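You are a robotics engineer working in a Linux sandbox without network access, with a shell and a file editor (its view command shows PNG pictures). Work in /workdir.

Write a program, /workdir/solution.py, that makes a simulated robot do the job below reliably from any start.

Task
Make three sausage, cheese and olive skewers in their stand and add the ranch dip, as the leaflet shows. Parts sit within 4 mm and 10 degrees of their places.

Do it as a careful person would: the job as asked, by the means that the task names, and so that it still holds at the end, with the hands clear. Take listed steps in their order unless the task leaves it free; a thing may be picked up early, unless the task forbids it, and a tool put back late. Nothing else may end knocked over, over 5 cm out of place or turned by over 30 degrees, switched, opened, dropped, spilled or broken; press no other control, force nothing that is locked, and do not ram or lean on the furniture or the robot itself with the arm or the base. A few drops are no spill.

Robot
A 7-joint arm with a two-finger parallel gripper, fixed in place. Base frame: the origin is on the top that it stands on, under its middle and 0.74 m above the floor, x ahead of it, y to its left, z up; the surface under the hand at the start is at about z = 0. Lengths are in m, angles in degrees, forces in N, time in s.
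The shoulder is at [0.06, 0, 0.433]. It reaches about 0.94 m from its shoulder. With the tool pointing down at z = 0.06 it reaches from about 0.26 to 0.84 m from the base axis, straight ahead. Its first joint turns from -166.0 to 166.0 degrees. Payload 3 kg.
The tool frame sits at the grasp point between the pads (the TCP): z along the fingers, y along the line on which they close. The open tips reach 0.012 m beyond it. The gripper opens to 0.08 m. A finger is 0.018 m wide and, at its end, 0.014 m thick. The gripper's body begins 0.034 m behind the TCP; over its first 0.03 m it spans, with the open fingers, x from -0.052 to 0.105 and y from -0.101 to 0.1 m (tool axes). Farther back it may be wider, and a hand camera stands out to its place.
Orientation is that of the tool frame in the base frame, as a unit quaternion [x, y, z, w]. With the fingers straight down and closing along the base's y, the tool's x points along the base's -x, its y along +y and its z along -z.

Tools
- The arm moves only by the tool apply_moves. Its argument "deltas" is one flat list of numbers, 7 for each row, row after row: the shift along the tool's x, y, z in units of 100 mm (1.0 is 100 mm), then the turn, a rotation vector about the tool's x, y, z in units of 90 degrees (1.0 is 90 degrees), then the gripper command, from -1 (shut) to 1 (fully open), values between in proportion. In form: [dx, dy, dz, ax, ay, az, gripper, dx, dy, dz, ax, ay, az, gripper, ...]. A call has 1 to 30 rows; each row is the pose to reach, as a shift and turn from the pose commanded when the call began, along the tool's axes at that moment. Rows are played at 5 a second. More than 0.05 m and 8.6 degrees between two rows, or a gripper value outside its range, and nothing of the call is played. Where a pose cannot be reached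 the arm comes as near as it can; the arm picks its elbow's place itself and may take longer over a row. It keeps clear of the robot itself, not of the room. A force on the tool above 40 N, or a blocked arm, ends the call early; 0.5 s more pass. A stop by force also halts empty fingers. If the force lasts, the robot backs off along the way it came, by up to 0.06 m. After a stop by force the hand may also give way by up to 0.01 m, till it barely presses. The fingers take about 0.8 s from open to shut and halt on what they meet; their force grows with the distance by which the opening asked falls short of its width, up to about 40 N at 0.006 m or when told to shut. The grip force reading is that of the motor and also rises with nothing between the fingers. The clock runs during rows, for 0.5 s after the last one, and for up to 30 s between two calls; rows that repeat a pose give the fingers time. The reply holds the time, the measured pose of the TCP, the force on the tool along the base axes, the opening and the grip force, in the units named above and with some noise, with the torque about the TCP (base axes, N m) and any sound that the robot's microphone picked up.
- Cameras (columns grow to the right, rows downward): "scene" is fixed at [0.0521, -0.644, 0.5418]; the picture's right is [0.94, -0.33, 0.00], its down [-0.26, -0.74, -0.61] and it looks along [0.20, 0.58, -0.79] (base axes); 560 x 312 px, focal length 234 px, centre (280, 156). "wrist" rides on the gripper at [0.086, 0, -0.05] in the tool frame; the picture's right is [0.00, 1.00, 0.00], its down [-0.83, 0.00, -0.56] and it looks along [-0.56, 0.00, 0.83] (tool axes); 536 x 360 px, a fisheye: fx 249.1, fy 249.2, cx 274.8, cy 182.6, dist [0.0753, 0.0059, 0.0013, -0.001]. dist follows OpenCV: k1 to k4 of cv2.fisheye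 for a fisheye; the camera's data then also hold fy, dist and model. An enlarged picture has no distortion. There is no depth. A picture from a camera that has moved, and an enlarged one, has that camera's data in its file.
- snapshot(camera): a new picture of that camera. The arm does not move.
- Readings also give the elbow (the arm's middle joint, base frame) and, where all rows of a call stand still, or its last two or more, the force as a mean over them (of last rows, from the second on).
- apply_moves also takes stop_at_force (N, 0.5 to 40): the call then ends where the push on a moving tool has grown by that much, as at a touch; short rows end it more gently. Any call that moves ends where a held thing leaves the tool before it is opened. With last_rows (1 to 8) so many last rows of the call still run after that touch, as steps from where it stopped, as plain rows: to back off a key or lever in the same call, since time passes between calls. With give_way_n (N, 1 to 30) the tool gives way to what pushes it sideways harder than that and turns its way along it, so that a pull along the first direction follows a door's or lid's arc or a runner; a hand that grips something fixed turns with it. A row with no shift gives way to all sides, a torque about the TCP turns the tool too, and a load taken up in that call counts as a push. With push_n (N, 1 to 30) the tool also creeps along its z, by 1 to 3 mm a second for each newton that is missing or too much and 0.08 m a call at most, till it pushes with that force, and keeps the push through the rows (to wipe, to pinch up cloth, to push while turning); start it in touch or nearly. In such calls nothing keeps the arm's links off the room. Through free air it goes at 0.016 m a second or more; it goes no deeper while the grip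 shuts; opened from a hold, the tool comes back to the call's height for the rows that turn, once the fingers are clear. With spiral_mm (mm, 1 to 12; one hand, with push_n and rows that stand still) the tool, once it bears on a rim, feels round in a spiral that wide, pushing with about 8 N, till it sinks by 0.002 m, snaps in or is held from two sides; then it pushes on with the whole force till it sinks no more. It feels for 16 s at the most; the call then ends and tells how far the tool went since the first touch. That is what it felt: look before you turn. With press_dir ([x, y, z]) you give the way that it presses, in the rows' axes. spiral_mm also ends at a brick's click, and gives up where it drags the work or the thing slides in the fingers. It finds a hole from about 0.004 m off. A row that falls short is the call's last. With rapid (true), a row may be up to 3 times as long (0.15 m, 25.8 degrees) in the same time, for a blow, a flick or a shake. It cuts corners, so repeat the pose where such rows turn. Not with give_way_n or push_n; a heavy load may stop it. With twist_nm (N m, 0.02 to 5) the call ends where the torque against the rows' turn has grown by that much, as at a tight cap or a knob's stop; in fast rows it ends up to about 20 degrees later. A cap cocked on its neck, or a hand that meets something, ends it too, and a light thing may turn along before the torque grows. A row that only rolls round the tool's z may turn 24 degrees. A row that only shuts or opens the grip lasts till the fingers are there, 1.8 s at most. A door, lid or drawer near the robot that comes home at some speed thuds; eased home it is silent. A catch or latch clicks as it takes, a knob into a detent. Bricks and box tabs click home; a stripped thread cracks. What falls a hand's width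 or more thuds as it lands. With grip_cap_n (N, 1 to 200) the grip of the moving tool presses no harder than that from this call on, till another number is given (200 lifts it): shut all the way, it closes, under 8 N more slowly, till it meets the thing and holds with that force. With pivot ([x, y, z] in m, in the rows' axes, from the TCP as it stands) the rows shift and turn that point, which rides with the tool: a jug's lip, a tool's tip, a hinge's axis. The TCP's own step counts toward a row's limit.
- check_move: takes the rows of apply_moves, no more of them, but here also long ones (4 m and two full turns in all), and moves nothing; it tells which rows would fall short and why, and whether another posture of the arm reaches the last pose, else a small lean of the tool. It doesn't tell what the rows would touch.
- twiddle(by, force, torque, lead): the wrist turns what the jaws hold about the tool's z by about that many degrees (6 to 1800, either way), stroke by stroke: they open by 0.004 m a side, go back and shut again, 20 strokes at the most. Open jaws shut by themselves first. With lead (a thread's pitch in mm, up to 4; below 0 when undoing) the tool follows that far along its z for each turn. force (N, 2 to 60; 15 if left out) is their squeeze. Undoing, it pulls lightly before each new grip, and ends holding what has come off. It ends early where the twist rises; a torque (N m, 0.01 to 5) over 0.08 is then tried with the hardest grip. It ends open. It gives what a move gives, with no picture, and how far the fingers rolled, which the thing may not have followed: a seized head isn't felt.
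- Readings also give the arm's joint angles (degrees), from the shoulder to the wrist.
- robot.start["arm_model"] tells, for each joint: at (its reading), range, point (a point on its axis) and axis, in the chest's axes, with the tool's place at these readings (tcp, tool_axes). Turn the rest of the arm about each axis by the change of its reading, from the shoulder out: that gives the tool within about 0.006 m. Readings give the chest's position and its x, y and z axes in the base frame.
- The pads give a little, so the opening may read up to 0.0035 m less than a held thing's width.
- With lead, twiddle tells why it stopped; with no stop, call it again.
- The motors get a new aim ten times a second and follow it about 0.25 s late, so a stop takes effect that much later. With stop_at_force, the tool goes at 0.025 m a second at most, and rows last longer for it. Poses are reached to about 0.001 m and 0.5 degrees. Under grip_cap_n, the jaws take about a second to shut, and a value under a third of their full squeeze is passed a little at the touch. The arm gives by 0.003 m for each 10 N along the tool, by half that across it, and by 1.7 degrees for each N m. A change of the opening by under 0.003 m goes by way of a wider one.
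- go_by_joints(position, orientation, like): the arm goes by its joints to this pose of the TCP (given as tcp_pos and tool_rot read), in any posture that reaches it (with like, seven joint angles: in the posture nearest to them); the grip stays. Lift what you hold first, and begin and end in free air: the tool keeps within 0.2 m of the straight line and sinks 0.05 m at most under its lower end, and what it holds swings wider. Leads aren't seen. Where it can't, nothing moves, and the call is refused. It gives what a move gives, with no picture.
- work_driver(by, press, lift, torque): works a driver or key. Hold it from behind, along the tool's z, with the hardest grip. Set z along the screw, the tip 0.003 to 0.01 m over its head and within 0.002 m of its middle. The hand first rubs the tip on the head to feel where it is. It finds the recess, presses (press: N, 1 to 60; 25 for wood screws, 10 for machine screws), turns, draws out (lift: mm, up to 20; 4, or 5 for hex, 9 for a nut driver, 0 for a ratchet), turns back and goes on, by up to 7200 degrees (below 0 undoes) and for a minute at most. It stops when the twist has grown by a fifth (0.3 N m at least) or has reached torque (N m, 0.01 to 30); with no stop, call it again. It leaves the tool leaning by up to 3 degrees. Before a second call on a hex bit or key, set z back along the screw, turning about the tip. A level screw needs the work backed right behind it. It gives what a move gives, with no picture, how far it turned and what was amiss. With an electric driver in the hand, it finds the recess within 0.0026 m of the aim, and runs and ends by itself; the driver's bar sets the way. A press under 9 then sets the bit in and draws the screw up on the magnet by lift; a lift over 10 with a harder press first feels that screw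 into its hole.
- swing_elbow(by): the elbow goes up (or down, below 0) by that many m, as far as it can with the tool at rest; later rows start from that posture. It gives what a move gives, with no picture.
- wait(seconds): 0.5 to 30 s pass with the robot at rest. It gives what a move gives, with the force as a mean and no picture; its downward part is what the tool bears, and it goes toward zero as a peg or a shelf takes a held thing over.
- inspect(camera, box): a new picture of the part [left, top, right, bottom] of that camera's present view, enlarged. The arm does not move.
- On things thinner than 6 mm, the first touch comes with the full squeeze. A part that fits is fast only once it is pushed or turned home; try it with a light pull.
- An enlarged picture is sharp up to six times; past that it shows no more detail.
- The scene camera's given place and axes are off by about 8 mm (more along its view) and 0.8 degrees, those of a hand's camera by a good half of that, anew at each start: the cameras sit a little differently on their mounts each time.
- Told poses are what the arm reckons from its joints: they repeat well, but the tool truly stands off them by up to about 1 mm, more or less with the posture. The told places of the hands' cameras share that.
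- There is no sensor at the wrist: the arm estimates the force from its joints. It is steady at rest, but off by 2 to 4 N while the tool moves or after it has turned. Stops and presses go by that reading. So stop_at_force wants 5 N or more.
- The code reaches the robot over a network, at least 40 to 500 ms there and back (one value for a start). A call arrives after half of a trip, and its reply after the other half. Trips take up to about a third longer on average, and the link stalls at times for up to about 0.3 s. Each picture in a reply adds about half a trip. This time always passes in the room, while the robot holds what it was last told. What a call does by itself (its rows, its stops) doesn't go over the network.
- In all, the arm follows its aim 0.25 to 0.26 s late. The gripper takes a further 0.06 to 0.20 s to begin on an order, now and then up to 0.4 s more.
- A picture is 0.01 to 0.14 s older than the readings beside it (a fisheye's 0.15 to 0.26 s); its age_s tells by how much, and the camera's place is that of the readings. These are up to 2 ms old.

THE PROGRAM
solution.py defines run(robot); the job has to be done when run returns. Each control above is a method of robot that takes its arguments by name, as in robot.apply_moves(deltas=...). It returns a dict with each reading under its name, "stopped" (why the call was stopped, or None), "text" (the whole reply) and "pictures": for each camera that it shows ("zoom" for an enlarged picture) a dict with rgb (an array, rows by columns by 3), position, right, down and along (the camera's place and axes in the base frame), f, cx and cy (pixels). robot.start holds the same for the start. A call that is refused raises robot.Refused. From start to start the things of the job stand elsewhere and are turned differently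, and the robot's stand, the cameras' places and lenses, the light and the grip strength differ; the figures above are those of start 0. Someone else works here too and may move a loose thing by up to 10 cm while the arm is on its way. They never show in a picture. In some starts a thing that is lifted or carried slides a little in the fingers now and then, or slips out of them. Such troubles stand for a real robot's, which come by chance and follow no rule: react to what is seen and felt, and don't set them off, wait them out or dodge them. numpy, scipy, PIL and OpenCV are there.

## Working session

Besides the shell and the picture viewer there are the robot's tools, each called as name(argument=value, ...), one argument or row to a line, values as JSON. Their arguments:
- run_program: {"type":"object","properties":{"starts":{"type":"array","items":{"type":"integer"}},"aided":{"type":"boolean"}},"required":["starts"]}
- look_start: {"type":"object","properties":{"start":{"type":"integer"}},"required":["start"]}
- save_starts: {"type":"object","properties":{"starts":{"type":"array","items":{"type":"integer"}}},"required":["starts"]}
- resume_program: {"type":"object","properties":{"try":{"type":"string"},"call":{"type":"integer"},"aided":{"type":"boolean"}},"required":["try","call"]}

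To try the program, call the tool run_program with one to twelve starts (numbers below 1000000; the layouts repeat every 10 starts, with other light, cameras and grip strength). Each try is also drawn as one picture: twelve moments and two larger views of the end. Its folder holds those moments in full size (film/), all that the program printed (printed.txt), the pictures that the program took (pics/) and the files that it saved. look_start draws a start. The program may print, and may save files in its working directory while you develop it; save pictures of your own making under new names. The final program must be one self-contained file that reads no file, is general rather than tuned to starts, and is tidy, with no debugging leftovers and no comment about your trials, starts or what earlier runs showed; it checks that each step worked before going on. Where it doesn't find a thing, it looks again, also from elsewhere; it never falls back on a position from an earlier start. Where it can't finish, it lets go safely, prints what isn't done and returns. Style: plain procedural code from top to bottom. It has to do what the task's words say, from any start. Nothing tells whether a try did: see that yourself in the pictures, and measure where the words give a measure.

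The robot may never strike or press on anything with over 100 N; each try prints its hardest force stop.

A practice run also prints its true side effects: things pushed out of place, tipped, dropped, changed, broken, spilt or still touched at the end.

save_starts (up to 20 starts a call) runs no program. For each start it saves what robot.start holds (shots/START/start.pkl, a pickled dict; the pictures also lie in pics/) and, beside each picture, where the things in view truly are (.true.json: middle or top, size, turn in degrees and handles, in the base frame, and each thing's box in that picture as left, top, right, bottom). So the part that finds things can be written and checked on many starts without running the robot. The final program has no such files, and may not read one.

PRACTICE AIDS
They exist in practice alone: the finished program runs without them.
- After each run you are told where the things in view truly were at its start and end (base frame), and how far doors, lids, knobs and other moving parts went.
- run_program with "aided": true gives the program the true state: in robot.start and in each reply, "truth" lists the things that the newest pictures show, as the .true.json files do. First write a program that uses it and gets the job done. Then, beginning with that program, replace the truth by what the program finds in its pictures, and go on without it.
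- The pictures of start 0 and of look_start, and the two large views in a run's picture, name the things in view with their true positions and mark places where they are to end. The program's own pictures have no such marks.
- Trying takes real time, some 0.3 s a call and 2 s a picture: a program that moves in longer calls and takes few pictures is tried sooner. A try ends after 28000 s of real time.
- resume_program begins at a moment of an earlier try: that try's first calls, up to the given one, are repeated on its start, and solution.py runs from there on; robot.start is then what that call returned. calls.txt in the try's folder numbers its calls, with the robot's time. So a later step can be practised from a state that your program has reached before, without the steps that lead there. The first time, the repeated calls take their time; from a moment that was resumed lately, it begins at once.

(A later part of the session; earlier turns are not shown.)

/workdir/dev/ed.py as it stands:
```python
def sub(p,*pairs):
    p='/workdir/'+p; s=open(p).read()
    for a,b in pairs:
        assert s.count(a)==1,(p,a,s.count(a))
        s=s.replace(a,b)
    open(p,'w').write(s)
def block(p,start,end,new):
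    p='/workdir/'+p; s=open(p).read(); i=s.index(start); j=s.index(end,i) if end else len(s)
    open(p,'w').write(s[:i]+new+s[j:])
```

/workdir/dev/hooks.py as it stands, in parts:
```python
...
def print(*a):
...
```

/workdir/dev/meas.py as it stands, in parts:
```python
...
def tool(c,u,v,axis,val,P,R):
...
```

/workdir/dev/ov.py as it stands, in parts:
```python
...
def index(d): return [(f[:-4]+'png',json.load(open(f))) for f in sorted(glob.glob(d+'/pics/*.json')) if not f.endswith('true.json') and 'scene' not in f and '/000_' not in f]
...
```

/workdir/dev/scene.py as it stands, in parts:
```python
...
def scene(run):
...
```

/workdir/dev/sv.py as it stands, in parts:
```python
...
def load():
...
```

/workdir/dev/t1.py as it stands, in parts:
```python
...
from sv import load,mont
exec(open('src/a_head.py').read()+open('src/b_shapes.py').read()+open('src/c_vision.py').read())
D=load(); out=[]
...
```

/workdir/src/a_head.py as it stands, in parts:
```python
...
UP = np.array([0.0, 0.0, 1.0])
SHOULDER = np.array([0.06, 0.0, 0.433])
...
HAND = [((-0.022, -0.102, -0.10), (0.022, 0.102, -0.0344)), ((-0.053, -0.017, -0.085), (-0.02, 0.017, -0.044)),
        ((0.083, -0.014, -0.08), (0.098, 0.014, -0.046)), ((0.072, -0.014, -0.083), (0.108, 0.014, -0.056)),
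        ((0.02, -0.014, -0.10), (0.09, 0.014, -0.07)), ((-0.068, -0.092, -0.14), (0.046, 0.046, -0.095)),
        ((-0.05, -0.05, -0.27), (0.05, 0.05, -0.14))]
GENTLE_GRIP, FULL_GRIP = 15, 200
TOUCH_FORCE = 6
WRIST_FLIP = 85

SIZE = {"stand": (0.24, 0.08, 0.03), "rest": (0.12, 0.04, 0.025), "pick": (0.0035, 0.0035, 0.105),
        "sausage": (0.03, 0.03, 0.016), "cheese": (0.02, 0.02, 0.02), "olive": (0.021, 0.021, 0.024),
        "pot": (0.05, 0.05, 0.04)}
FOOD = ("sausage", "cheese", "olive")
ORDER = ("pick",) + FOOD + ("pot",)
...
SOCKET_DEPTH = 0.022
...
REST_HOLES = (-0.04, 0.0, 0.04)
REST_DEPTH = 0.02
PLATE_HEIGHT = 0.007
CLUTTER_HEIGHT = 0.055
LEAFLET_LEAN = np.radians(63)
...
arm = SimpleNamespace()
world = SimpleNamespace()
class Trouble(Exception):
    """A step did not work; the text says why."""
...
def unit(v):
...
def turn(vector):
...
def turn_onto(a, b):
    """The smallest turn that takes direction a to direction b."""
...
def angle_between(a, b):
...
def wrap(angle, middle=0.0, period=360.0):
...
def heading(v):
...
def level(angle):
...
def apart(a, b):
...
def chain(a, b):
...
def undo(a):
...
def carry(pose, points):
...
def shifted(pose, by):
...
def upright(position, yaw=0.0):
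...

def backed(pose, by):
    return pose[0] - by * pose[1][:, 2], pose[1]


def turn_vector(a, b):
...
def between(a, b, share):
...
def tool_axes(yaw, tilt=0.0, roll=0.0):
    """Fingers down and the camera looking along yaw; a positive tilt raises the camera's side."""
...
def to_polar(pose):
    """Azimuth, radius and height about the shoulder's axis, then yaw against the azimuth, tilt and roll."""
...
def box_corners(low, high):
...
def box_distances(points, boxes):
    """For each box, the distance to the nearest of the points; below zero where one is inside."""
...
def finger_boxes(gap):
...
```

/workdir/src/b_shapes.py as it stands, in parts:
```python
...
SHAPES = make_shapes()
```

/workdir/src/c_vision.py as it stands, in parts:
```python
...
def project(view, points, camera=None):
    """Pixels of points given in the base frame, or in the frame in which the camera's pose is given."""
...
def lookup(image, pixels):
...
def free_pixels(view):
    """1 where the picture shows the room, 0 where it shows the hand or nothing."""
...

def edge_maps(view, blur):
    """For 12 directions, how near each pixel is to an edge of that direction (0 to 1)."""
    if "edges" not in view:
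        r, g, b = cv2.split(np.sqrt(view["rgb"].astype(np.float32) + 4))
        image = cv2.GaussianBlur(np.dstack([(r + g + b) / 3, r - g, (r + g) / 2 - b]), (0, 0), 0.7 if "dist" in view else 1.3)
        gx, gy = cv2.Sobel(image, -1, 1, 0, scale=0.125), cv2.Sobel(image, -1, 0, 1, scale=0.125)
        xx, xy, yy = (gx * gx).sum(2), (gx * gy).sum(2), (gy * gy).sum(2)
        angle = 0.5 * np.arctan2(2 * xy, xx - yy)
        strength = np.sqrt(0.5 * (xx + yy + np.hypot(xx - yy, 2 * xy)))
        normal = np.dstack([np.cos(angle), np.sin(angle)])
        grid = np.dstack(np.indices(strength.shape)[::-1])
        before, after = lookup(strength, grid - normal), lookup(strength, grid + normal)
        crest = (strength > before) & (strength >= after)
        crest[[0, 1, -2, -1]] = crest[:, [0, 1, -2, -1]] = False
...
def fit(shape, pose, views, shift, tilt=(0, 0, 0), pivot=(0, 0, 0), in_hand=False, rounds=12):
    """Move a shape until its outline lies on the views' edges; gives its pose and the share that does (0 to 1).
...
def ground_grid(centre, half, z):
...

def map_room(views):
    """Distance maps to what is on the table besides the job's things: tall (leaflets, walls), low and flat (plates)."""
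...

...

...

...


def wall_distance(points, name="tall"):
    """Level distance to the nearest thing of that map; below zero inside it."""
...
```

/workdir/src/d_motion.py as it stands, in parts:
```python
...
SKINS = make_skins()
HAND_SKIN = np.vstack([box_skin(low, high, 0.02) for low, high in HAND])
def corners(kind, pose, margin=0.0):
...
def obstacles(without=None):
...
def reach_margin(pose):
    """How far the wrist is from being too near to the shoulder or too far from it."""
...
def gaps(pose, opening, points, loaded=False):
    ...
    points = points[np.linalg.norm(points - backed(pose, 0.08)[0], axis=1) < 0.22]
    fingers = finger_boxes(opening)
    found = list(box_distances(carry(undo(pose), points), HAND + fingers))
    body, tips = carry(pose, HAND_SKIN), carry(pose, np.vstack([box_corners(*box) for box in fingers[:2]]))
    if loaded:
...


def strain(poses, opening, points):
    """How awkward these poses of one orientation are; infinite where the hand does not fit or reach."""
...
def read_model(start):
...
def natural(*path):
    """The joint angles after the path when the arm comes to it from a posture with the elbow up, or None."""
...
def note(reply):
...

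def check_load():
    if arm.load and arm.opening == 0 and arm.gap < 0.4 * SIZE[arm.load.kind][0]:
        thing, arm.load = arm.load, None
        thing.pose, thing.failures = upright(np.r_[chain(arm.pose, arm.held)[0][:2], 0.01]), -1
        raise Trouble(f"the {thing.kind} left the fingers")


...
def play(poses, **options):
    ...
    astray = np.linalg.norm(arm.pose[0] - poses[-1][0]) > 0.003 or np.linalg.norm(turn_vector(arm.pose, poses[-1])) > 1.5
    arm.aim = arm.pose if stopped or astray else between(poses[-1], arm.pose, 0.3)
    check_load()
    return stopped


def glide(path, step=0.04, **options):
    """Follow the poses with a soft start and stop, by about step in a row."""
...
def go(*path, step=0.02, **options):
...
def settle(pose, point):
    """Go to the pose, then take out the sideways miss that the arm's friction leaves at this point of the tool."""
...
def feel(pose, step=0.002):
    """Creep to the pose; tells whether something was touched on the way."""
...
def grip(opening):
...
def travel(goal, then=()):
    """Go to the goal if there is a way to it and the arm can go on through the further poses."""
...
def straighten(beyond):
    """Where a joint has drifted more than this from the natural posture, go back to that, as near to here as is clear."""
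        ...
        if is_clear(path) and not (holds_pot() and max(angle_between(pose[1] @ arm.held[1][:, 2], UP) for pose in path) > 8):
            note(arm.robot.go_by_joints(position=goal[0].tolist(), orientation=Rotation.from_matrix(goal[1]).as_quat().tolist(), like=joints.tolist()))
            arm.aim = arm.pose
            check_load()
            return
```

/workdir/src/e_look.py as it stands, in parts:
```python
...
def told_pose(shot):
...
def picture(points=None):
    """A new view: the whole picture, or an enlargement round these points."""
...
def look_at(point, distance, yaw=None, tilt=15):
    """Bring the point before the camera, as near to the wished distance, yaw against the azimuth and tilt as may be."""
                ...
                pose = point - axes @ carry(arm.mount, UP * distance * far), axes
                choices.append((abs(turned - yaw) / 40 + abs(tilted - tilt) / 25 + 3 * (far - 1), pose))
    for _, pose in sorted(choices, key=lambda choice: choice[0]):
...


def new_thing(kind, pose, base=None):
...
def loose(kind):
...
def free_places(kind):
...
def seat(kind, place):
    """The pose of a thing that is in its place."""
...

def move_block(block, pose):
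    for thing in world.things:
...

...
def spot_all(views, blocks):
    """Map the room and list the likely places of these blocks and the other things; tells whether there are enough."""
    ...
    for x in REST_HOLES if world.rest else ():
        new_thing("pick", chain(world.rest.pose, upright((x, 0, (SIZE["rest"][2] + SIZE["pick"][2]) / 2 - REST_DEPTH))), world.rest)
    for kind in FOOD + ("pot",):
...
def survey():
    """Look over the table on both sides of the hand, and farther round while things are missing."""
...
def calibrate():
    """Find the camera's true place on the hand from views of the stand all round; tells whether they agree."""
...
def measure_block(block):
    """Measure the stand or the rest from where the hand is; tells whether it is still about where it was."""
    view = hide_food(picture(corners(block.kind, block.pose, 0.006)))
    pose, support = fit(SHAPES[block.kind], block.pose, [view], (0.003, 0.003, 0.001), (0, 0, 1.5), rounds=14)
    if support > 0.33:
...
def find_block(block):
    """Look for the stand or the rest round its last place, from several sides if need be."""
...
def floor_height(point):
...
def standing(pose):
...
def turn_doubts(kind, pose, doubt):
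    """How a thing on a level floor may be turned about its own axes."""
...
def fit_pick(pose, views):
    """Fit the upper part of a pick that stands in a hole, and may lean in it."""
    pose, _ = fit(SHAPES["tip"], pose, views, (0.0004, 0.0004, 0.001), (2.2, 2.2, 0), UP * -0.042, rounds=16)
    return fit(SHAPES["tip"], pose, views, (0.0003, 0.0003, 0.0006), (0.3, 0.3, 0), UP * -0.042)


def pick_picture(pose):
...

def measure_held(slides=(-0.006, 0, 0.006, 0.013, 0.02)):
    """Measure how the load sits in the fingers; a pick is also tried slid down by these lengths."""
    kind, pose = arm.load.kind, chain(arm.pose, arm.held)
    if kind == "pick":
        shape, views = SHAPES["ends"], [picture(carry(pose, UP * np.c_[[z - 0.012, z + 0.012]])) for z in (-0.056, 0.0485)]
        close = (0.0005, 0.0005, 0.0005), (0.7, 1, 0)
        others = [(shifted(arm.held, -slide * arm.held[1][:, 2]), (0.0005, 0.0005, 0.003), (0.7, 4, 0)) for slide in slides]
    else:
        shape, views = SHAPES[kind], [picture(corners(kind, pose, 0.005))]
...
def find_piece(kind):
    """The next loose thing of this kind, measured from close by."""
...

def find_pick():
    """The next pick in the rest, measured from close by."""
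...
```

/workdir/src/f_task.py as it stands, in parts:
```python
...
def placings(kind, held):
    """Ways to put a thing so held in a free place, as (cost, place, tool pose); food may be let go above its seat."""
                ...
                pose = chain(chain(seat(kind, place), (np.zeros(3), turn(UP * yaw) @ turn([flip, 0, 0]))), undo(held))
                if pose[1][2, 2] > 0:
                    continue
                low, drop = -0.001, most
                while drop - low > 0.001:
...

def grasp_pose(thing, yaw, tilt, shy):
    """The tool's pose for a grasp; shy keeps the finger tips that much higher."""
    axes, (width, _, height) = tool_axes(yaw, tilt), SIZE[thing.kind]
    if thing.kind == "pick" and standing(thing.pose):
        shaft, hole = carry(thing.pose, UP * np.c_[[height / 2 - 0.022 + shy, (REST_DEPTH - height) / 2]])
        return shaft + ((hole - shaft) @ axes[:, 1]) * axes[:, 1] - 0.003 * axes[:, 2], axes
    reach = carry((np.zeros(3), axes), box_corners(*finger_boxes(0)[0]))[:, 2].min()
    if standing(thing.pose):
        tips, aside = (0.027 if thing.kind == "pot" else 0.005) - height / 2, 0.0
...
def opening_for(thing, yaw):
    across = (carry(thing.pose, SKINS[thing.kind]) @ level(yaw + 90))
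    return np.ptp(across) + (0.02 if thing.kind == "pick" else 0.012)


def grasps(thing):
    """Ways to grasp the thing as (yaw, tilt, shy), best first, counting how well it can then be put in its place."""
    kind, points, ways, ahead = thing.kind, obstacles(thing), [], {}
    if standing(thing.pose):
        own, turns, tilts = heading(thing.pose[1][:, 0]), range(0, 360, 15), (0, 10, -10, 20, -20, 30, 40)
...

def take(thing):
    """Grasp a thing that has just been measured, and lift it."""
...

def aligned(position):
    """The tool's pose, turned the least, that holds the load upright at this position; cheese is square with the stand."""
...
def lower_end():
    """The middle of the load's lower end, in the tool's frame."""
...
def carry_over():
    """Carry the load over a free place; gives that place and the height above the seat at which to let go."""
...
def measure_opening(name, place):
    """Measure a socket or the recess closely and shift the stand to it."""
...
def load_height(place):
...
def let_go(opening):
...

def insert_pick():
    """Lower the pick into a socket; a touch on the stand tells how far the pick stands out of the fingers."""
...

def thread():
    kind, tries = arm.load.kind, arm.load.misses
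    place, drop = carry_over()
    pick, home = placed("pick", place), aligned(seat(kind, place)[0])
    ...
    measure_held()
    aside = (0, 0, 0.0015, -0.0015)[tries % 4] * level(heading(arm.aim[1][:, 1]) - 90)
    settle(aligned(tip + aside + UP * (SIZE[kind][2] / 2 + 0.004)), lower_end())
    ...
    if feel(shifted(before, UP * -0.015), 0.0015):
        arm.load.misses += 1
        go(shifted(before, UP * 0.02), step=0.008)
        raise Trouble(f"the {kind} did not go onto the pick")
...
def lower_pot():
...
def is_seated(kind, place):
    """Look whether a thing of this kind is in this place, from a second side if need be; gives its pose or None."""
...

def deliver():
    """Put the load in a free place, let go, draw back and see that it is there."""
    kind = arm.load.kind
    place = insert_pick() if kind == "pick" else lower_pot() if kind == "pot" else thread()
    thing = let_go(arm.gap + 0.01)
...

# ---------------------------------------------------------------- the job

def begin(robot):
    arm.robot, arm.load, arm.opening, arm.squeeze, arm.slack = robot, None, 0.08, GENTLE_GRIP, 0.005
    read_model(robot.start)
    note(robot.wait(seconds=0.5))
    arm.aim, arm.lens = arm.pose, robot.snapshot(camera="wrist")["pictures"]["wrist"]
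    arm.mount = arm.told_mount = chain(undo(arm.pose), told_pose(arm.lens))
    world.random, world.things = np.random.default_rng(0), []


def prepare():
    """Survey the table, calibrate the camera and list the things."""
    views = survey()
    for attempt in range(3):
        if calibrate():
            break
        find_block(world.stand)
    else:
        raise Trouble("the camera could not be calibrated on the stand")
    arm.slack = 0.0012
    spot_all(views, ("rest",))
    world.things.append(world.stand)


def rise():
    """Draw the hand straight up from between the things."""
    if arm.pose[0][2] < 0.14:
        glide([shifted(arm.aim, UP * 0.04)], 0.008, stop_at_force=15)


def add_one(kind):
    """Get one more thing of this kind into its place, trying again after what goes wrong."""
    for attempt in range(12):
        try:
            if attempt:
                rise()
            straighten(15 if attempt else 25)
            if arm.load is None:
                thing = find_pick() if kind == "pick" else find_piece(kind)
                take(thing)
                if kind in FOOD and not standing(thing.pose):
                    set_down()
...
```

```bash
cd /workdir && cp -r src dev/src_015 && python3 - <<'EOF'
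import sys; sys.path.insert(0,'dev')
from ed import *
# ---- vision
sub('src/c_vision.py',('''def edge_maps(view, blur):
    """For 12 directions, how near each pixel is to an edge of that direction (0 to 1)."""
    if "edges" not in view:
        r, g, b = cv2.split(np.sqrt(view["rgb"].astype(np.float32) + 4))
        image = cv2.GaussianBlur(np.dstack([(r + g + b) / 3, r - g, (r + g) / 2 - b]), (0, 0), 0.7 if "dist" in view else 1.3)
''','''def contrasts(view):
    """Per pixel: brightness, red against green and yellow against blue, with about the same grain in light and shade."""
    r, g, b = cv2.split(np.sqrt(view["rgb"].astype(np.float32) + 4))
    return cv2.GaussianBlur(np.dstack([(r + g + b) / 3, r - g, (r + g) / 2 - b]), (0, 0), 0.7 if "dist" in view else 1.3)


def line_map(view):
    """How much each pixel stands out from both sides of a thin line through it (0 to 1)."""
    image = contrasts(view) * np.float32([1, 1, 1.5])
    grid, best = np.dstack(np.indices(image.shape[:2])[::-1]), 0
    for angle in range(0, 180, 15):
        along, across = level(angle)[:2], 3.5 * level(angle + 90)[:2]
        left, right = image - lookup(image, grid - across), image - lookup(image, grid + across)
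        ridge = np.sqrt(np.maximum((left * right).sum(2), 0)) - 0.35 * np.linalg.norm(left - right, axis=2)
        best = np.maximum(best, np.median([lookup(ridge, grid + step * along) for step in range(-8, 9, 2)], axis=0))
    return np.tanh(best) * free_pixels(view)


def edge_maps(view, blur):
    """For 12 directions, how near each pixel is to an edge of that direction (0 to 1)."""
    if "edges" not in view:
        image = contrasts(view)
'''),
('''def map_room(views):''','''def spot_fallen(views, centre, half):
    """The likeliest pose of a fallen pick, a straight row of points that most views show on thin lines, and its score."""
    lines = [line_map(view) for view in views]

    def score(points):
        return np.sort([lookup(line, project(view, points)) for view, line in zip(views, lines)], axis=0)[-3:-1].mean(0)

    grid = np.vstack([ground_grid(centre, half, z) for z in np.arange(0.002, 0.07, 0.003)])
    order = np.argsort(-(score(grid) * (wall_distance(grid) > 0) * (wall_distance(grid, "low") > 0)).ravel())
    a, b = world.random.choice(grid.reshape(-1, 3)[order[:1500]], (2, 30000))
    middles, axes = (a + b) / 2, unit(b - a)
    merit = np.sqrt(score(middles[:, None] + axes[:, None] * np.linspace(-0.5, 0.5, 22)[:, None] * SIZE["pick"][2])).mean(1)
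    merit *= (np.linalg.norm(b - a, axis=1) > 0.04) & (abs(axes[:, 2]) < 0.9)
    best = merit.argmax()
    return (middles[best], turn_onto(UP, axes[best])), merit[best]


def map_room(views):'''))
# ---- motion
sub('src/d_motion.py',('''def check_load():
    if arm.load and arm.opening == 0 and arm.gap < 0.4 * SIZE[arm.load.kind][0]:
        thing, arm.load = arm.load, None
        thing.pose, thing.failures = upright(np.r_[chain(arm.pose, arm.held)[0][:2], 0.01]), -1
''','''def check_load(stopped):
    if arm.load and (arm.gap < 0.4 * SIZE[arm.load.kind][0] or "left the tool" in (stopped or "")):
        thing, arm.load = arm.load, None
        thing.pose, thing.failures = upright(np.r_[chain(arm.pose, arm.held)[0][:2], 0.01]), -1
'''),
('''between(poses[-1], arm.pose, 0.3)
    check_load()''','''between(poses[-1], arm.pose, 0.3)
    check_load(stopped)'''),
('''            note(arm.robot.go_by_joints(position=goal[0].tolist(), orientation=Rotation.from_matrix(goal[1]).as_quat().tolist(), like=joints.tolist()))
            arm.aim = arm.pose
            check_load()
''','''            orientation = Rotation.from_matrix(goal[1]).as_quat()
            stopped = note(arm.robot.go_by_joints(position=goal[0].tolist(), orientation=orientation.tolist(), like=joints.tolist()))
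            arm.aim = arm.pose
            check_load(stopped)
'''))
# ---- looking
sub('src/e_look.py',
('''choices.append((abs(turned - yaw) / 40 + abs(tilted - tilt) / 25 + 3 * (far - 1), pose))''',
 '''cramped = 3 * np.exp(-max(reach_margin(pose), 0) / 0.025)
                choices.append((abs(turned - yaw) / 40 + abs(tilted - tilt) / 25 + 3 * (far - 1) + cramped, pose))'''),
('''pose, support = fit(SHAPES[block.kind], block.pose, [view], (0.003, 0.003, 0.001), (0, 0, 1.5), rounds=14)''',
 '''pose, support = fit(SHAPES[block.kind], block.pose, [view], (0.003, 0.003, 0), (0, 0, 1.5), rounds=14)'''),
('''    pose, _ = fit(SHAPES["tip"], pose, views, (0.0004, 0.0004, 0.001), (2.2, 2.2, 0), UP * -0.042, rounds=16)
    return fit(SHAPES["tip"], pose, views, (0.0003, 0.0003, 0.0006), (0.3, 0.3, 0), UP * -0.042)
''','''    pose, _ = fit(SHAPES["tip"], pose, views, (0.0004, 0.0004, 0), (2.2, 2.2, 0), UP * -0.042, rounds=16)
    return fit(SHAPES["tip"], pose, views, (0.0003, 0.0003, 0), (0.3, 0.3, 0), UP * -0.042)
'''),
('''def measure_held(slides=(-0.006, 0, 0.006, 0.013, 0.02)):
    """Measure how the load sits in the fingers; a pick is also tried slid down by these lengths."""
    kind, pose = arm.load.kind, chain(arm.pose, arm.held)
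    if kind == "pick":
        shape, views = SHAPES["ends"], [picture(carry(pose, UP * np.c_[[z - 0.012, z + 0.012]])) for z in (-0.056, 0.0485)]
        close = (0.0005, 0.0005, 0.0005), (0.7, 1, 0)
        others = [(shifted(arm.held, -slide * arm.held[1][:, 2]), (0.0005, 0.0005, 0.003), (0.7, 4, 0)) for slide in slides]
''','''def end_pictures(pose):
    return [picture(carry(pose, UP * np.c_[[z - 0.012, z + 0.012]])) for z in (-0.056, 0.0485)]


def slid(pose, by):
    return shifted(pose, by * pose[1][:, 2])


def measure_held():
    """Measure how the load sits in the fingers; it may have slid and turned in them."""
    kind, pose = arm.load.kind, chain(arm.pose, arm.held)
    if kind == "pick":
        shape, views = SHAPES["ends"], end_pictures(pose)
        close = (0.0005, 0.0005, 0.0003), (0.7, 1, 0)
        others = [(slid(arm.held, by), 0.0005 + 0.0025 * abs(arm.held[1][:, 2]), (0.7, 4, 0)) for by in (0.006, 0, -0.006, -0.013, -0.02)]
'''))
block('src/e_look.py','def find_pick():',None,'''def measure_fallen(thing, views):
    """Measure a lying or leaning pick from both sides and tell its point from its foot; tells whether it is there."""
    pose, close = fit(SHAPES["pick"], thing.pose, views, 0.002, (2, 2, 0))[0], []
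    for side in (90, -90):
        look_at(pose[0], 0.19, wrap(heading(pose[1][:, 2]) + side - heading(pose[0] - SHOULDER), 45), 10)
        close.append(picture(carry(pose, UP * np.c_[[-0.072, 0.072]])))
    pose, _ = fit(SHAPES["pick"], pose, views + close, 0.001, (1, 1, 0))
    tried = []
    for turned in (pose, chain(pose, (np.zeros(3), turn([0, 180, 0])))):
        slides = [fit(SHAPES["ends"], slid(turned, by), close, 0) for by in np.arange(-0.02, 0.02, 0.0005)]
        tried.append(fit(SHAPES["ends"], max(slides, key=lambda found: found[1])[0], close, 0.0005, (0.5, 0.5, 0)))
    thing.pose, support = fit(SHAPES["pick"], max(tried, key=lambda found: found[1])[0], close, 0.0003, (0.3, 0.3, 0))
    thing.views = close
    return support > 0.25


def find_fallen(thing):
    """Look for a pick round the place where it was lost, then farther off."""
    lost = thing.pose
    for centre in lost[0] * (1, 1, 0) + np.array([np.zeros(3)] + [0.22 * level(angle) for angle in range(0, 360, 60)]):
        if centre is None or 0.18 < apart(centre, SHOULDER) < 0.7:
            views = []
            for yaw, tilt in ((-60, 10), (0, 30), (60, 10), (180, 10)):
                look_at(centre, 0.28, yaw, tilt)
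                views.append(picture())
            thing.pose, score = spot_fallen(views, centre, 0.17)
            if score > 0.62 and measure_fallen(thing, views):
                return thing
            thing.pose = lost
    raise Trouble("the fallen pick was not found")


def rest_seat(x):
    return chain(world.rest.pose, upright((x, 0, (SIZE["rest"][2] + SIZE["pick"][2]) / 2 - REST_DEPTH)))


def measure_in_rest(thing):
    """Measure a pick in the hole of the rest that it is nearest to; tells whether it is there."""
    hole = min(REST_HOLES, key=lambda x: apart(rest_seat(x)[0], thing.pose[0]))
    for yaw in (0, 90, -60):
        look_at(rest_seat(hole)[0] + UP * 0.02, 0.17, yaw, 5)
        if measure_block(world.rest):
            thing.views = [pick_picture(rest_seat(hole))]
            pose, support = fit_pick(rest_seat(hole), thing.views)
            if support > 0.25:
                thing.pose, thing.base = pose, world.rest
                return True
        find_block(world.rest)
    return False


def find_pick():
    """The next pick, measured from close by: one that has fallen, else one from the rest."""
    if not loose("pick"):
        raise Trouble("no further pick was found")
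    thing = min(loose("pick"), key=lambda t: (t.base is not None, t.failures - apart(t.pose[0], SHOULDER)))
    over_hole = world.rest and standing(thing.pose) and min(apart(rest_seat(x)[0], thing.pose[0]) for x in REST_HOLES) < 0.008
    thing.failures += 1
    if over_hole and measure_in_rest(thing):
        return thing
    thing.base = None
    return find_fallen(thing)
''')
sub('src/e_look.py',('''        if centre is None or 0.18 <''','''        if 0.15 <'''),
('''        new_thing("pick", chain(world.rest.pose, upright((x, 0, (SIZE["rest"][2] + SIZE["pick"][2]) / 2 - REST_DEPTH))), world.rest)''',
 '''        new_thing("pick", rest_seat(x), world.rest)'''))
s=open('src/e_look.py').read()
i=s.index('def rest_seat(x):'); j=s.index('def measure_in_rest'); f=s[i:j]; s=s[:i]+s[j:]
s=s.replace('def move_block(block, pose):',f+'def move_block(block, pose):')
i=s.index('def slid(pose, by):'); j=s.index('def measure_held'); f=s[i:j]; s=s[:i]+s[j:]
open('src/e_look.py','w').write(s)
sub('src/a_head.py',('''def backed(pose, by):
    return pose[0] - by * pose[1][:, 2], pose[1]
''','''def backed(pose, by):
    """The pose moved back along its own z."""
    return pose[0] - by * pose[1][:, 2], pose[1]
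'''))
s=open('src/e_look.py').read()
s=s.replace('slid(arm.held, by), 0.0005','backed(arm.held, by), 0.0005').replace('(0.006, 0, -0.006, -0.013, -0.02)','(-0.006, 0, 0.006, 0.013, 0.02)').replace('slid(turned, by)','backed(turned, by)')
open('src/e_look.py','w').write(s)
EOF
grep -n "slid" src/*.py
```

```text
src/e_look.py:266:    """Measure how the load sits in the fingers; it may have slid and turned in them."""
src/e_look.py:323:        slides = [fit(SHAPES["ends"], backed(turned, by), close, 0) for by in np.arange(-0.02, 0.02, 0.0005)]
src/e_look.py:324:        tried.append(fit(SHAPES["ends"], max(slides, key=lambda found: found[1])[0], close, 0.0005, (0.5, 0.5, 0)))
src/f_task.py:185:        measure_held(slides=[0])
```

```bash
cd /workdir && python3 - <<'EOF'
import sys; sys.path.insert(0,'dev')
from ed import *
sub('src/f_task.py',
('''                if pose[1][2, 2] > 0:
                    continue
''','''                if pose[1][2, 2] > 0 or kind == "pick" and not PICK_TILTS[0] < to_polar(pose)[4] < PICK_TILTS[1]:
                    continue
'''),
('''def grasp_pose(thing, yaw, tilt, shy):
    """The tool's pose for a grasp; shy keeps the finger tips that much higher."""
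    axes, (width, _, height) = tool_axes(yaw, tilt), SIZE[thing.kind]
    if thing.kind == "pick" and standing(thing.pose):
        shaft, hole = carry(thing.pose, UP * np.c_[[height / 2 - 0.022 + shy, (REST_DEPTH - height) / 2]])
        return shaft + ((hole - shaft) @ axes[:, 1]) * axes[:, 1] - 0.003 * axes[:, 2], axes
    reach = carry((np.zeros(3), axes), box_corners(*finger_boxes(0)[0]))[:, 2].min()
    if standing''','''def has_fallen(thing):
    return thing.kind == "pick" and thing.base is None


def finger_tips(opening):
    return np.vstack([box_corners(*box) for box in finger_boxes(opening)[:2]])


def above_floor(pose, opening):
    """The tool's pose, raised where its finger tips would be below the table, a plate or a block."""
    tips = carry(pose, finger_tips(opening))
    return shifted(pose, UP * max(0, max(floor_height(tip) - tip[2] for tip in tips)))


def grasp_pose(thing, yaw, tilt, shy):
    """The tool's pose for a grasp; shy keeps the finger tips that much higher, or nearer to a pick's point."""
    axes, (width, _, height) = tool_axes(yaw, tilt), SIZE[thing.kind]
    if thing.kind == "pick":
        shaft, hole = carry(thing.pose, UP * np.c_[[height / 2 - 0.022 + shy, (REST_DEPTH - height) / 2]])
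        if has_fallen(thing):
            return above_floor((shaft - 0.003 * axes[:, 2], axes), 0)
        return shaft + ((hole - shaft) @ axes[:, 1]) * axes[:, 1] - 0.003 * axes[:, 2], axes
    reach = (finger_tips(0) @ axes[2]).min()
    if standing'''),
('''    return np.ptp(across) + (0.02 if thing.kind == "pick" else 0.012)
''','''    return np.ptp(across) + (0.02 if thing.base else 0.012)


def fallen_grasps(thing):
    """Ways to grasp a fallen pick as (cost, way), where the pads get a good hold of its shaft."""
    points, axis, ways = obstacles(thing), thing.pose[1][:, 2], []
    for yaw in heading(axis) + np.array([0, 180]):
        for tilt in (-25, -12, 0, 12, 25, 35, 45):
            for shy in (0.002, -0.008, -0.018, -0.03, -0.045, -0.06):
                pose = grasp_pose(thing, yaw, tilt, shy)
                depth = ((thing.pose[0] - carry(pose, finger_tips(0))) @ unit(UP - axis[2] * axis)).max()
                if depth > (0.0005 if abs(tilt) < 20 else 0.004):
                    poses = [shifted(backed(pose, back), UP * 0.003) for back in (0, 0.025, 0.05)]
                    cost = strain(poses, opening_for(thing, yaw), points) + (abs(tilt) / 12 + 1) * (depth < 0.004)
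                    ways.append((cost, (yaw, tilt, shy)))
    return sorted(way for way in ways if way[0] < np.inf and natural(grasp_pose(thing, *way[1])) is not None)


def leanings(thing, held):
    """Ways to lean a pick so held on an edge of the stand or the rest, point up and easy to grasp, as (cost, tool pose)."""
    points, ways = obstacles(thing), []
    for block in (world.stand, world.rest):
        length, width, height = SIZE[block.kind]
        slope = np.degrees(np.arcsin(height / LEAN_LENGTH))
        edges = [((x, -side * width / 2), 90 * side) for x in np.arange(0.015 - length / 2, length / 2, 0.03) for side in (-1, 1)]
        for (x, y), inward in edges + [((-length / 2, 0), 0), ((length / 2, 0), 180)]:
            edge = chain(block.pose, upright((x, y, height / 2 + 0.002), inward))
            leaning = backed(chain(edge, (np.zeros(3), turn([0, 90 - slope, 0]))), LEAN_LENGTH - SIZE["pick"][2] / 2)
            shaft, again = carry(leaning, SKINS["pick"]), SimpleNamespace(kind="pick", pose=leaning, base=None)
            if (min(wall_distance(shaft, name).min() for name in world.maps) < 0.008
                    or any(np.linalg.norm(shaft - other.pose[0], axis=1).min() < 0.035 for other in world.things if other not in (thing, block))):
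                continue
            regrasp = grasp_pose(again, heading(leaning[1][:, 2]), 35, 0)
            later = strain([backed(regrasp, back) for back in (0, 0.05)], 0.016, points) if natural(regrasp) is not None else np.inf
            for flip in (0, 180) if later < np.inf else ():
                pose = chain(chain(leaning, upright((0, 0, 0), flip)), undo(held))
                if pose[1][2, 2] < 0 and above_floor(pose, 0)[0][2] < pose[0][2] + 0.004:
                    pose = above_floor(pose, 0)
                    ways.append((later + strain([shifted(pose, UP * rise) for rise in (0.003, 0.04)], 0.014, points), pose))
    return [way for way in sorted(ways, key=lambda way: way[0]) if way[0] < np.inf and natural(way[1]) is not None]


def held_after(thing, grasp):
    """How the thing will sit in the fingers after this grasp: between the pads, and turned flat against them."""
    position, axes = chain(undo(grasp), thing.pose)
    if thing.kind != "cheese":
        sideways = unit(np.cross(axes[:, 2], np.cross([0, 1, 0], axes[:, 2])))
        axes = np.column_stack([np.cross(sideways, axes[:, 2]), sideways, axes[:, 2]])
    nearest = np.argmax(abs(axes[1]))
    if thing.kind != "cheese" or abs(axes[1, nearest]) > 0.99:
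        axes = turn_onto(axes[:, nearest] * np.sign(axes[1, nearest]), np.array([0.0, 1.0, 0.0])) @ axes
    return position * (1, 0, 1), axes


def next_step_cost(thing, way):
    """How awkward it is to go on from this grasp of a fallen pick: into a socket, else onto an edge, else onto the table."""
    held = held_after(thing, grasp_pose(thing, *way))
    direct = next(placings("pick", held), None)
    return direct[0] if direct else 8 + min([cost for cost, _ in leanings(thing, held)] + [20])
'''),
('''    kind, points, ways, ahead = thing.kind, obstacles(thing), [], {}
    if standing''','''    if has_fallen(thing):
        return [way for _, way in sorted((cost + next_step_cost(thing, way), way) for cost, way in fallen_grasps(thing)[:20])]
    kind, points, ways, ahead = thing.kind, obstacles(thing), [], {}
    if standing'''))
block('src/f_task.py','def take(thing):','def aligned(position):','''def measure_again(thing):
    """Measure the thing once more, from just above it; tells whether it is still there."""
    kind, shape = thing.kind, SHAPES["tip" if thing.base else thing.kind]
    if thing.base:
        views = thing.views + [pick_picture(thing.pose)]
        pose, _ = fit_pick(thing.pose, views)
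    else:
        views = thing.views + [picture(corners(kind, thing.pose, 0.004))]
        pose, _ = fit(shape, thing.pose, views, *(((0.0003, 0.0003, 0.0005), (0.3, 0.3, 0)) if kind == "pick" else
                                                  ((0.001, 0.001, 0.002), turn_doubts(kind, thing.pose, 2))))
    pose, support = fit(shape, pose, views[-1:], (0.0005, 0.0005, 0))
    thing.pose, thing.views = pose if support > 0.25 else thing.pose, []
    return support > 0.25


def take(thing):
    """Grasp a thing that has just been measured, and lift it."""
    kind = thing.kind
    for way in grasps(thing):
        arm.opening = min(opening_for(thing, way[0]), 0.08)
        if travel(backed(grasp_pose(thing, *way), 0.05), [grasp_pose(thing, *way)]):
            break
    else:
        raise Trouble(f"there is no room to grasp the {kind}")
    if not measure_again(thing):
        raise Trouble(f"the {kind} is not where it was")
    grasp = grasp_pose(thing, *way)
    deepest = shifted(grasp, UP * -0.0012 * has_fallen(thing))
    if glide([backed(grasp, 0.03), deepest], 0.004, stop_at_force=TOUCH_FORCE + 1) and np.linalg.norm(arm.pose[0] - grasp[0]) > 0.003:
        go(backed(grasp, 0.05))
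        raise Trouble(f"the hand met something on its way down to the {kind}")
    width, arm.squeeze = arm.opening, FULL_GRIP if kind == "pick" else GENTLE_GRIP
    grip(0)
    if not 0.4 * SIZE[kind][0] < arm.gap < 1.5 * SIZE[kind][0]:
        grip(width)
        go(backed(grasp, 0.05))
        raise Trouble(f"the fingers missed the {kind}")
    arm.load, arm.held, thing.base = thing, held_after(thing, arm.pose), None
    if kind == "pick":
        go(shifted(arm.aim, UP * 0.045), step=0.008)
    else:
        go(backed(shifted(grasp, UP * 0.003), 0.04), step=0.012)
    measure_held()


''')
block('src/f_task.py','def insert_pick():','def thread():','''def measure_foot(touch):
    """Measure the held pick again, knowing that its foot was on the stand's top at this pose of the tool."""
    foot = UP * -SIZE["pick"][2] / 2
    pose = chain(touch, arm.held)
    arm.held = backed(arm.held, carry(pose, foot)[2] - SIZE["stand"][2])
    pose = chain(arm.pose, arm.held)
    views = end_pictures(pose)
    pose, _ = fit(SHAPES["ends"], pose, views, (0.002, 0.002, 0), (2, 2, 0), foot, rounds=20)
    pose, support = fit(SHAPES["ends"], pose, views, (0.0004, 0.0004, 0), (0.5, 0.5, 0), foot)
    if support > 0.2:
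        arm.held = chain(undo(arm.pose), pose)


def insert_pick():
    """Lower the pick into a socket; where it meets the stand instead, measure it anew and try close by."""
    place, _ = carry_over()
    measure_opening("socket", place)
    measure_held()
    for aside in PECKS:
        mouth = seat("pick", place)[0] + UP * SOCKET_DEPTH + turn(UP * heading(arm.aim[1][:, 1])) @ (*aside, 0)
        if not feel(aligned(mouth + UP * 0.004), 0.004):
            settle(aligned(mouth + UP * 0.004), lower_end())
            feel(shifted(arm.aim, UP * -(load_height(place) + 0.002)), 0.0015)
        if load_height(place) < SOCKET_DEPTH - 0.008:
            return place
        touch = arm.pose
        go(shifted(arm.aim, UP * 0.025), step=0.008)
        measure_foot(touch)
    raise Trouble("the pick did not go into the socket")


''')
block('src/f_task.py','def deliver():','# ---------------------------------------------------------------- the job','''def take_as_placed(thing, place):
    pose = is_seated(thing.kind, place)
    if pose is not None:
        thing.pose, thing.base, thing.place = pose, world.stand, place
    return pose is not None


def deliver():
    """Put the load in a free place, let go, draw back and see that it is there."""
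    kind = arm.load.kind
    place = insert_pick() if kind == "pick" else lower_pot() if kind == "pot" else thread()
    thing = let_go(arm.gap + 0.01)
    thing.pose, thing.failures = seat(kind, place), -1
    go(shifted(arm.aim, UP * 0.06), step=0.012)
    if not take_as_placed(thing, place):
        raise Trouble(f"the {kind} is not in its place")


def fell_into_place(kind):
    """Look whether a thing that was lost right over a free place has come to sit in it."""
    for thing in loose(kind):
        for place in free_places(kind):
            if thing.failures < 0 and apart(thing.pose[0], seat(kind, place)[0]) < 0.015:
                look_at(seat(kind, place)[0], 0.17, None, 5)
                if take_as_placed(thing, place):
                    return True
    return False


def table_spots(thing, held):
    """Ways to put a thing so held on a free spot as (cost, tool pose): a pick level, others as upright as there is room for."""
    kind, points, ways = thing.kind, obstacles(), []
    room = max(SIZE[kind]) / 2 + 0.025
    spots = [SHOULDER * (1, 1, 0) + radius * level(azimuth) for radius in (0.26, 0.32, 0.38, 0.44, 0.5)
             for azimuth in np.arange(world.azimuths[0], world.azimuths[-1], 10)]
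    spots = [spot for spot in spots if min(wall_distance(spot, name) for name in world.maps) > room
             and np.hypot(*(points - spot)[:, :2].T).min() > room]
    spots = sorted(spots, key=lambda spot: apart(spot, arm.pose[0]))[:10]
    if kind in FOOD:
        spots += [carry(world.rest.pose, (x, 0, SIZE["rest"][2] / 2)) for x in (-0.02, 0.02)]
    under = np.vstack([carry(held, SHAPES[kind][:, :3]), finger_tips(arm.gap)])
    for tilt in range(-25, 61, 5):
        slope = abs(90 - angle_between(tool_axes(0, tilt) @ held[1][:, 2], UP))
        lean = 4 * slope if kind == "pick" else 90 - slope
        for spot in spots if lean < 40 else ():
            for yaw in range(-90, 181, 30):
                axes = tool_axes(heading(spot - SHOULDER) + yaw, tilt)
                pose = spot - (axes @ held[0]) * (1, 1, 0) - UP * (under @ axes[2]).min(), axes
                cost = strain([shifted(pose, UP * rise) for rise in (0.001, 0.04)], arm.gap + 0.012, points)
                ways.append((cost + lean / 3 + apart(spot, arm.pose[0]), pose))
    return sorted((way for way in ways if way[0] < np.inf), key=lambda way: way[0])


def set_down():
    """Put the load down so that it can be grasped afresh."""
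    thing = arm.load
    for ways in (leanings, table_spots) if thing.kind == "pick" else (table_spots,):
        for _, pose in ways(thing, arm.held)[:15]:
            if travel(shifted(pose, UP * 0.04), [pose]):
                if not feel(shifted(pose, UP * 0.008), 0.005):
                    feel(shifted(pose, UP * -0.0005), 0.0015)
                let_go(arm.gap + 0.012).failures = -1
                go(shifted(backed(arm.aim, 0.02), UP * 0.01), shifted(backed(arm.aim, 0.02), UP * 0.05), step=0.008)
                return
    raise Trouble(f"there is no room to put the {thing.kind} down")


''')
block('src/f_task.py','def begin(robot):',None,'''def begin(robot):
    arm.robot, arm.load, arm.opening, arm.squeeze = robot, None, 0.08, GENTLE_GRIP
    read_model(robot.start)
    note(robot.wait(seconds=0.5))
    arm.aim, arm.lens = arm.pose, robot.snapshot(camera="wrist")["pictures"]["wrist"]
    arm.told_mount = chain(undo(arm.pose), told_pose(arm.lens))
    world.random, world.things = np.random.default_rng(0), []
    world.maps = {name: np.ones((1, 1)) for name in ("tall", "low", "flat")}


def prepare():
    """Survey the table, calibrate the camera and list the things."""
    arm.mount, arm.slack = arm.told_mount, 0.005
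    views = survey()
    if not calibrate():
        raise Trouble("the camera could not be calibrated on the stand")
    arm.slack = 0.0012
    spot_all(views, ("rest",))
    world.things.append(world.stand)
    if world.rest is None:
        raise Trouble("the pick rest was not found")


def add_one(kind):
    """Get one more thing of this kind into its place; one that is badly held for that is put down and grasped afresh."""
    for _ in range(4):
        straighten(25)
        if arm.load is None:
            if fell_into_place(kind):
                return
            take(find_pick() if kind == "pick" else find_piece(kind))
        thing = arm.load
        if thing.misses < 4 and (kind not in FOOD or standing(thing.pose)) and any(placings(kind, arm.held)):
            deliver()
            return
        thing.misses = 0
        set_down()
    raise Trouble(f"no good hold of the {kind} was found")


def withdraw():
    """Put down what is still held and take the hand well clear."""
    if arm.load:
        set_down()
    go(shifted(arm.aim, UP * max(0.25 - arm.aim[0][2], 0)))


def persist(step, *arguments, tries):
    """Do a step; after what goes wrong, draw the hand up from between the things and try again."""
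    for attempt in range(tries):
        try:
            if attempt and arm.pose[0][2] < 0.14:
                glide([shifted(arm.aim, UP * 0.04)], 0.008, stop_at_force=15)
            if attempt:
                straighten(15)
            step(*arguments)
            return True
        except (Trouble, arm.robot.Refused) as why:
            print(f"Trouble: {why}.")
    return False


def run(robot):
    begin(robot)
    going = persist(prepare, tries=4)
    for kind in ORDER:
        while going and free_places(kind):
            going = persist(add_one, kind, tries=14)
    persist(withdraw, tries=3)
    missing = [f"{len(free_places(kind))} {kind}" for kind in ORDER if free_places(kind)]
    print("Not in place: " + ", ".join(missing) + "." if missing else "The three skewers and the dip are in the stand.")
''')
sub('src/f_task.py',('''    place = insert_pick() if kind''','''    arm.load.misses += 1
    place = insert_pick() if kind'''),
('''    kind, tries = arm.load.kind, arm.load.misses
''','''    """Lower the food over the point of a pick and on down to its seat."""
    kind = arm.load.kind
'''),
('''(0, 0, 0.0015, -0.0015)[tries % 4]''','''(-0.0015, 0, 0, 0.0015)[arm.load.misses % 4]'''),
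('''        arm.load.misses += 1
        go(shifted(before''','''        go(shifted(before'''))
sub('src/a_head.py',('WRIST_FLIP = 85\n','WRIST_FLIP = 85\nPICK_TILTS = (-48, 42)\nPECKS = [(0, 0), (0, 0), (0, 0.001), (0, -0.001), (0.001, 0), (-0.001, 0), (0, 0.002), (0, -0.002)]\n'),
('REST_DEPTH = 0.02\n','REST_DEPTH = 0.02\nLEAN_LENGTH = 0.063\n'))
sub('src/d_motion.py',('''    body, tips = carry(pose, HAND_SKIN), carry(pose, np.vstack([box_corners(*box) for box in fingers[:2]]))''','''    body, tips = carry(pose, HAND_SKIN), carry(pose, finger_tips(opening))'''),
('''    fingers = finger_boxes(opening)
    found = list(box_distances(carry(undo(pose), points), HAND + fingers))''','''    found = list(box_distances(carry(undo(pose), points), HAND + finger_boxes(opening)))'''))
s=open('src/f_task.py').read()
i=s.index('def finger_tips'); j=s.index('def above_floor'); f=s[i:j]; open('src/f_task.py','w').write(s[:i]+s[j:])
s=open('src/a_head.py').read().rstrip('\n')+'\n\n\n'+f; open('src/a_head.py','w').write(s)
EOF
cat > dev/t12.py <<'EOF'
from scene import *
import time
from t10 import *
world.azimuths=[-100,60]
for s,run in ((0,'016_start0'),(2,'016_start2'),(3,'016_start3'),(4,'016_start4'),(9,'016_start9')):
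    d,P=scene(run); D=pickle.load(open(d+'/drops.pkl','rb')); seen=set()
    picks=[t for t in world.things if t.kind=='pick']
    for n,E in enumerate(D['data']):
        V=E['views']; pose,m=spot_fallen(V,E['spot'],0.17); pose,sup=fit(SHAPES['pick'],pose,V,0.002,(2,2,0))
        if any(np.linalg.norm(pose[0]-q)<0.02 for q in map(np.array,seen)): continue
        seen.add(tuple(pose[0]))
        if abs(pose[1][2,2])<0.08: pose=(np.r_[pose[0][:2],0.00175+floor_height(pose[0])],turn_onto(UP,level(heading(pose[1][:,2]))))
        for flip in (0,180):
            th=picks[0]; th.base=None; th.pose=chain(pose,(np.zeros(3),turn([0,flip,0]))); t0=time.time(); arm.pose=(pose[0],np.eye(3))
            F=fallen_grasps(th); R=sorted((c+next_step_cost(th,w),c,w) for c,w in F[:20])
            print(s,n,f'm{m:.2f}',np.round(th.pose[0],3),'slope',round(90-angle_between(th.pose[1][:,2],UP)),len(F),[(round(a,1),round(c,1),round(wrap(w[0]-heading(th.pose[1][:,2]),90)),w[1],w[2]) for a,c,w in R[:2]],round(time.time()-t0,1))
EOF
cd dev && sed -i 's/^from t10 import \*//' t12.py && python3 t12.py 2>&1 | sed 's/np.float64//g'
```

```text
Traceback (most recent call last):
  File "/workdir/dev/t12.py", line 15, in <module>
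    F=fallen_grasps(th); R=sorted((c+next_step_cost(th,w),c,w) for c,w in F[:20])
                           ~~~~~~^^^^^^^^^^^^^^^^^^^^^^^^^^^^^^^^^^^^^^^^^^^^^^^^
  File "/workdir/dev/t12.py", line 15, in <genexpr>
    F=fallen_grasps(th); R=sorted((c+next_step_cost(th,w),c,w) for c,w in F[:20])
                                     ~~~~~~~~~~~~~~^^^^^^
  File "<string>", line 1299, in next_step_cost
  File "<string>", line 1271, in leanings
  File "<string>", line 1271, in <genexpr>
ValueError: The truth value of an array with more than one element is ambiguous. Use a.any() or a.all()
```

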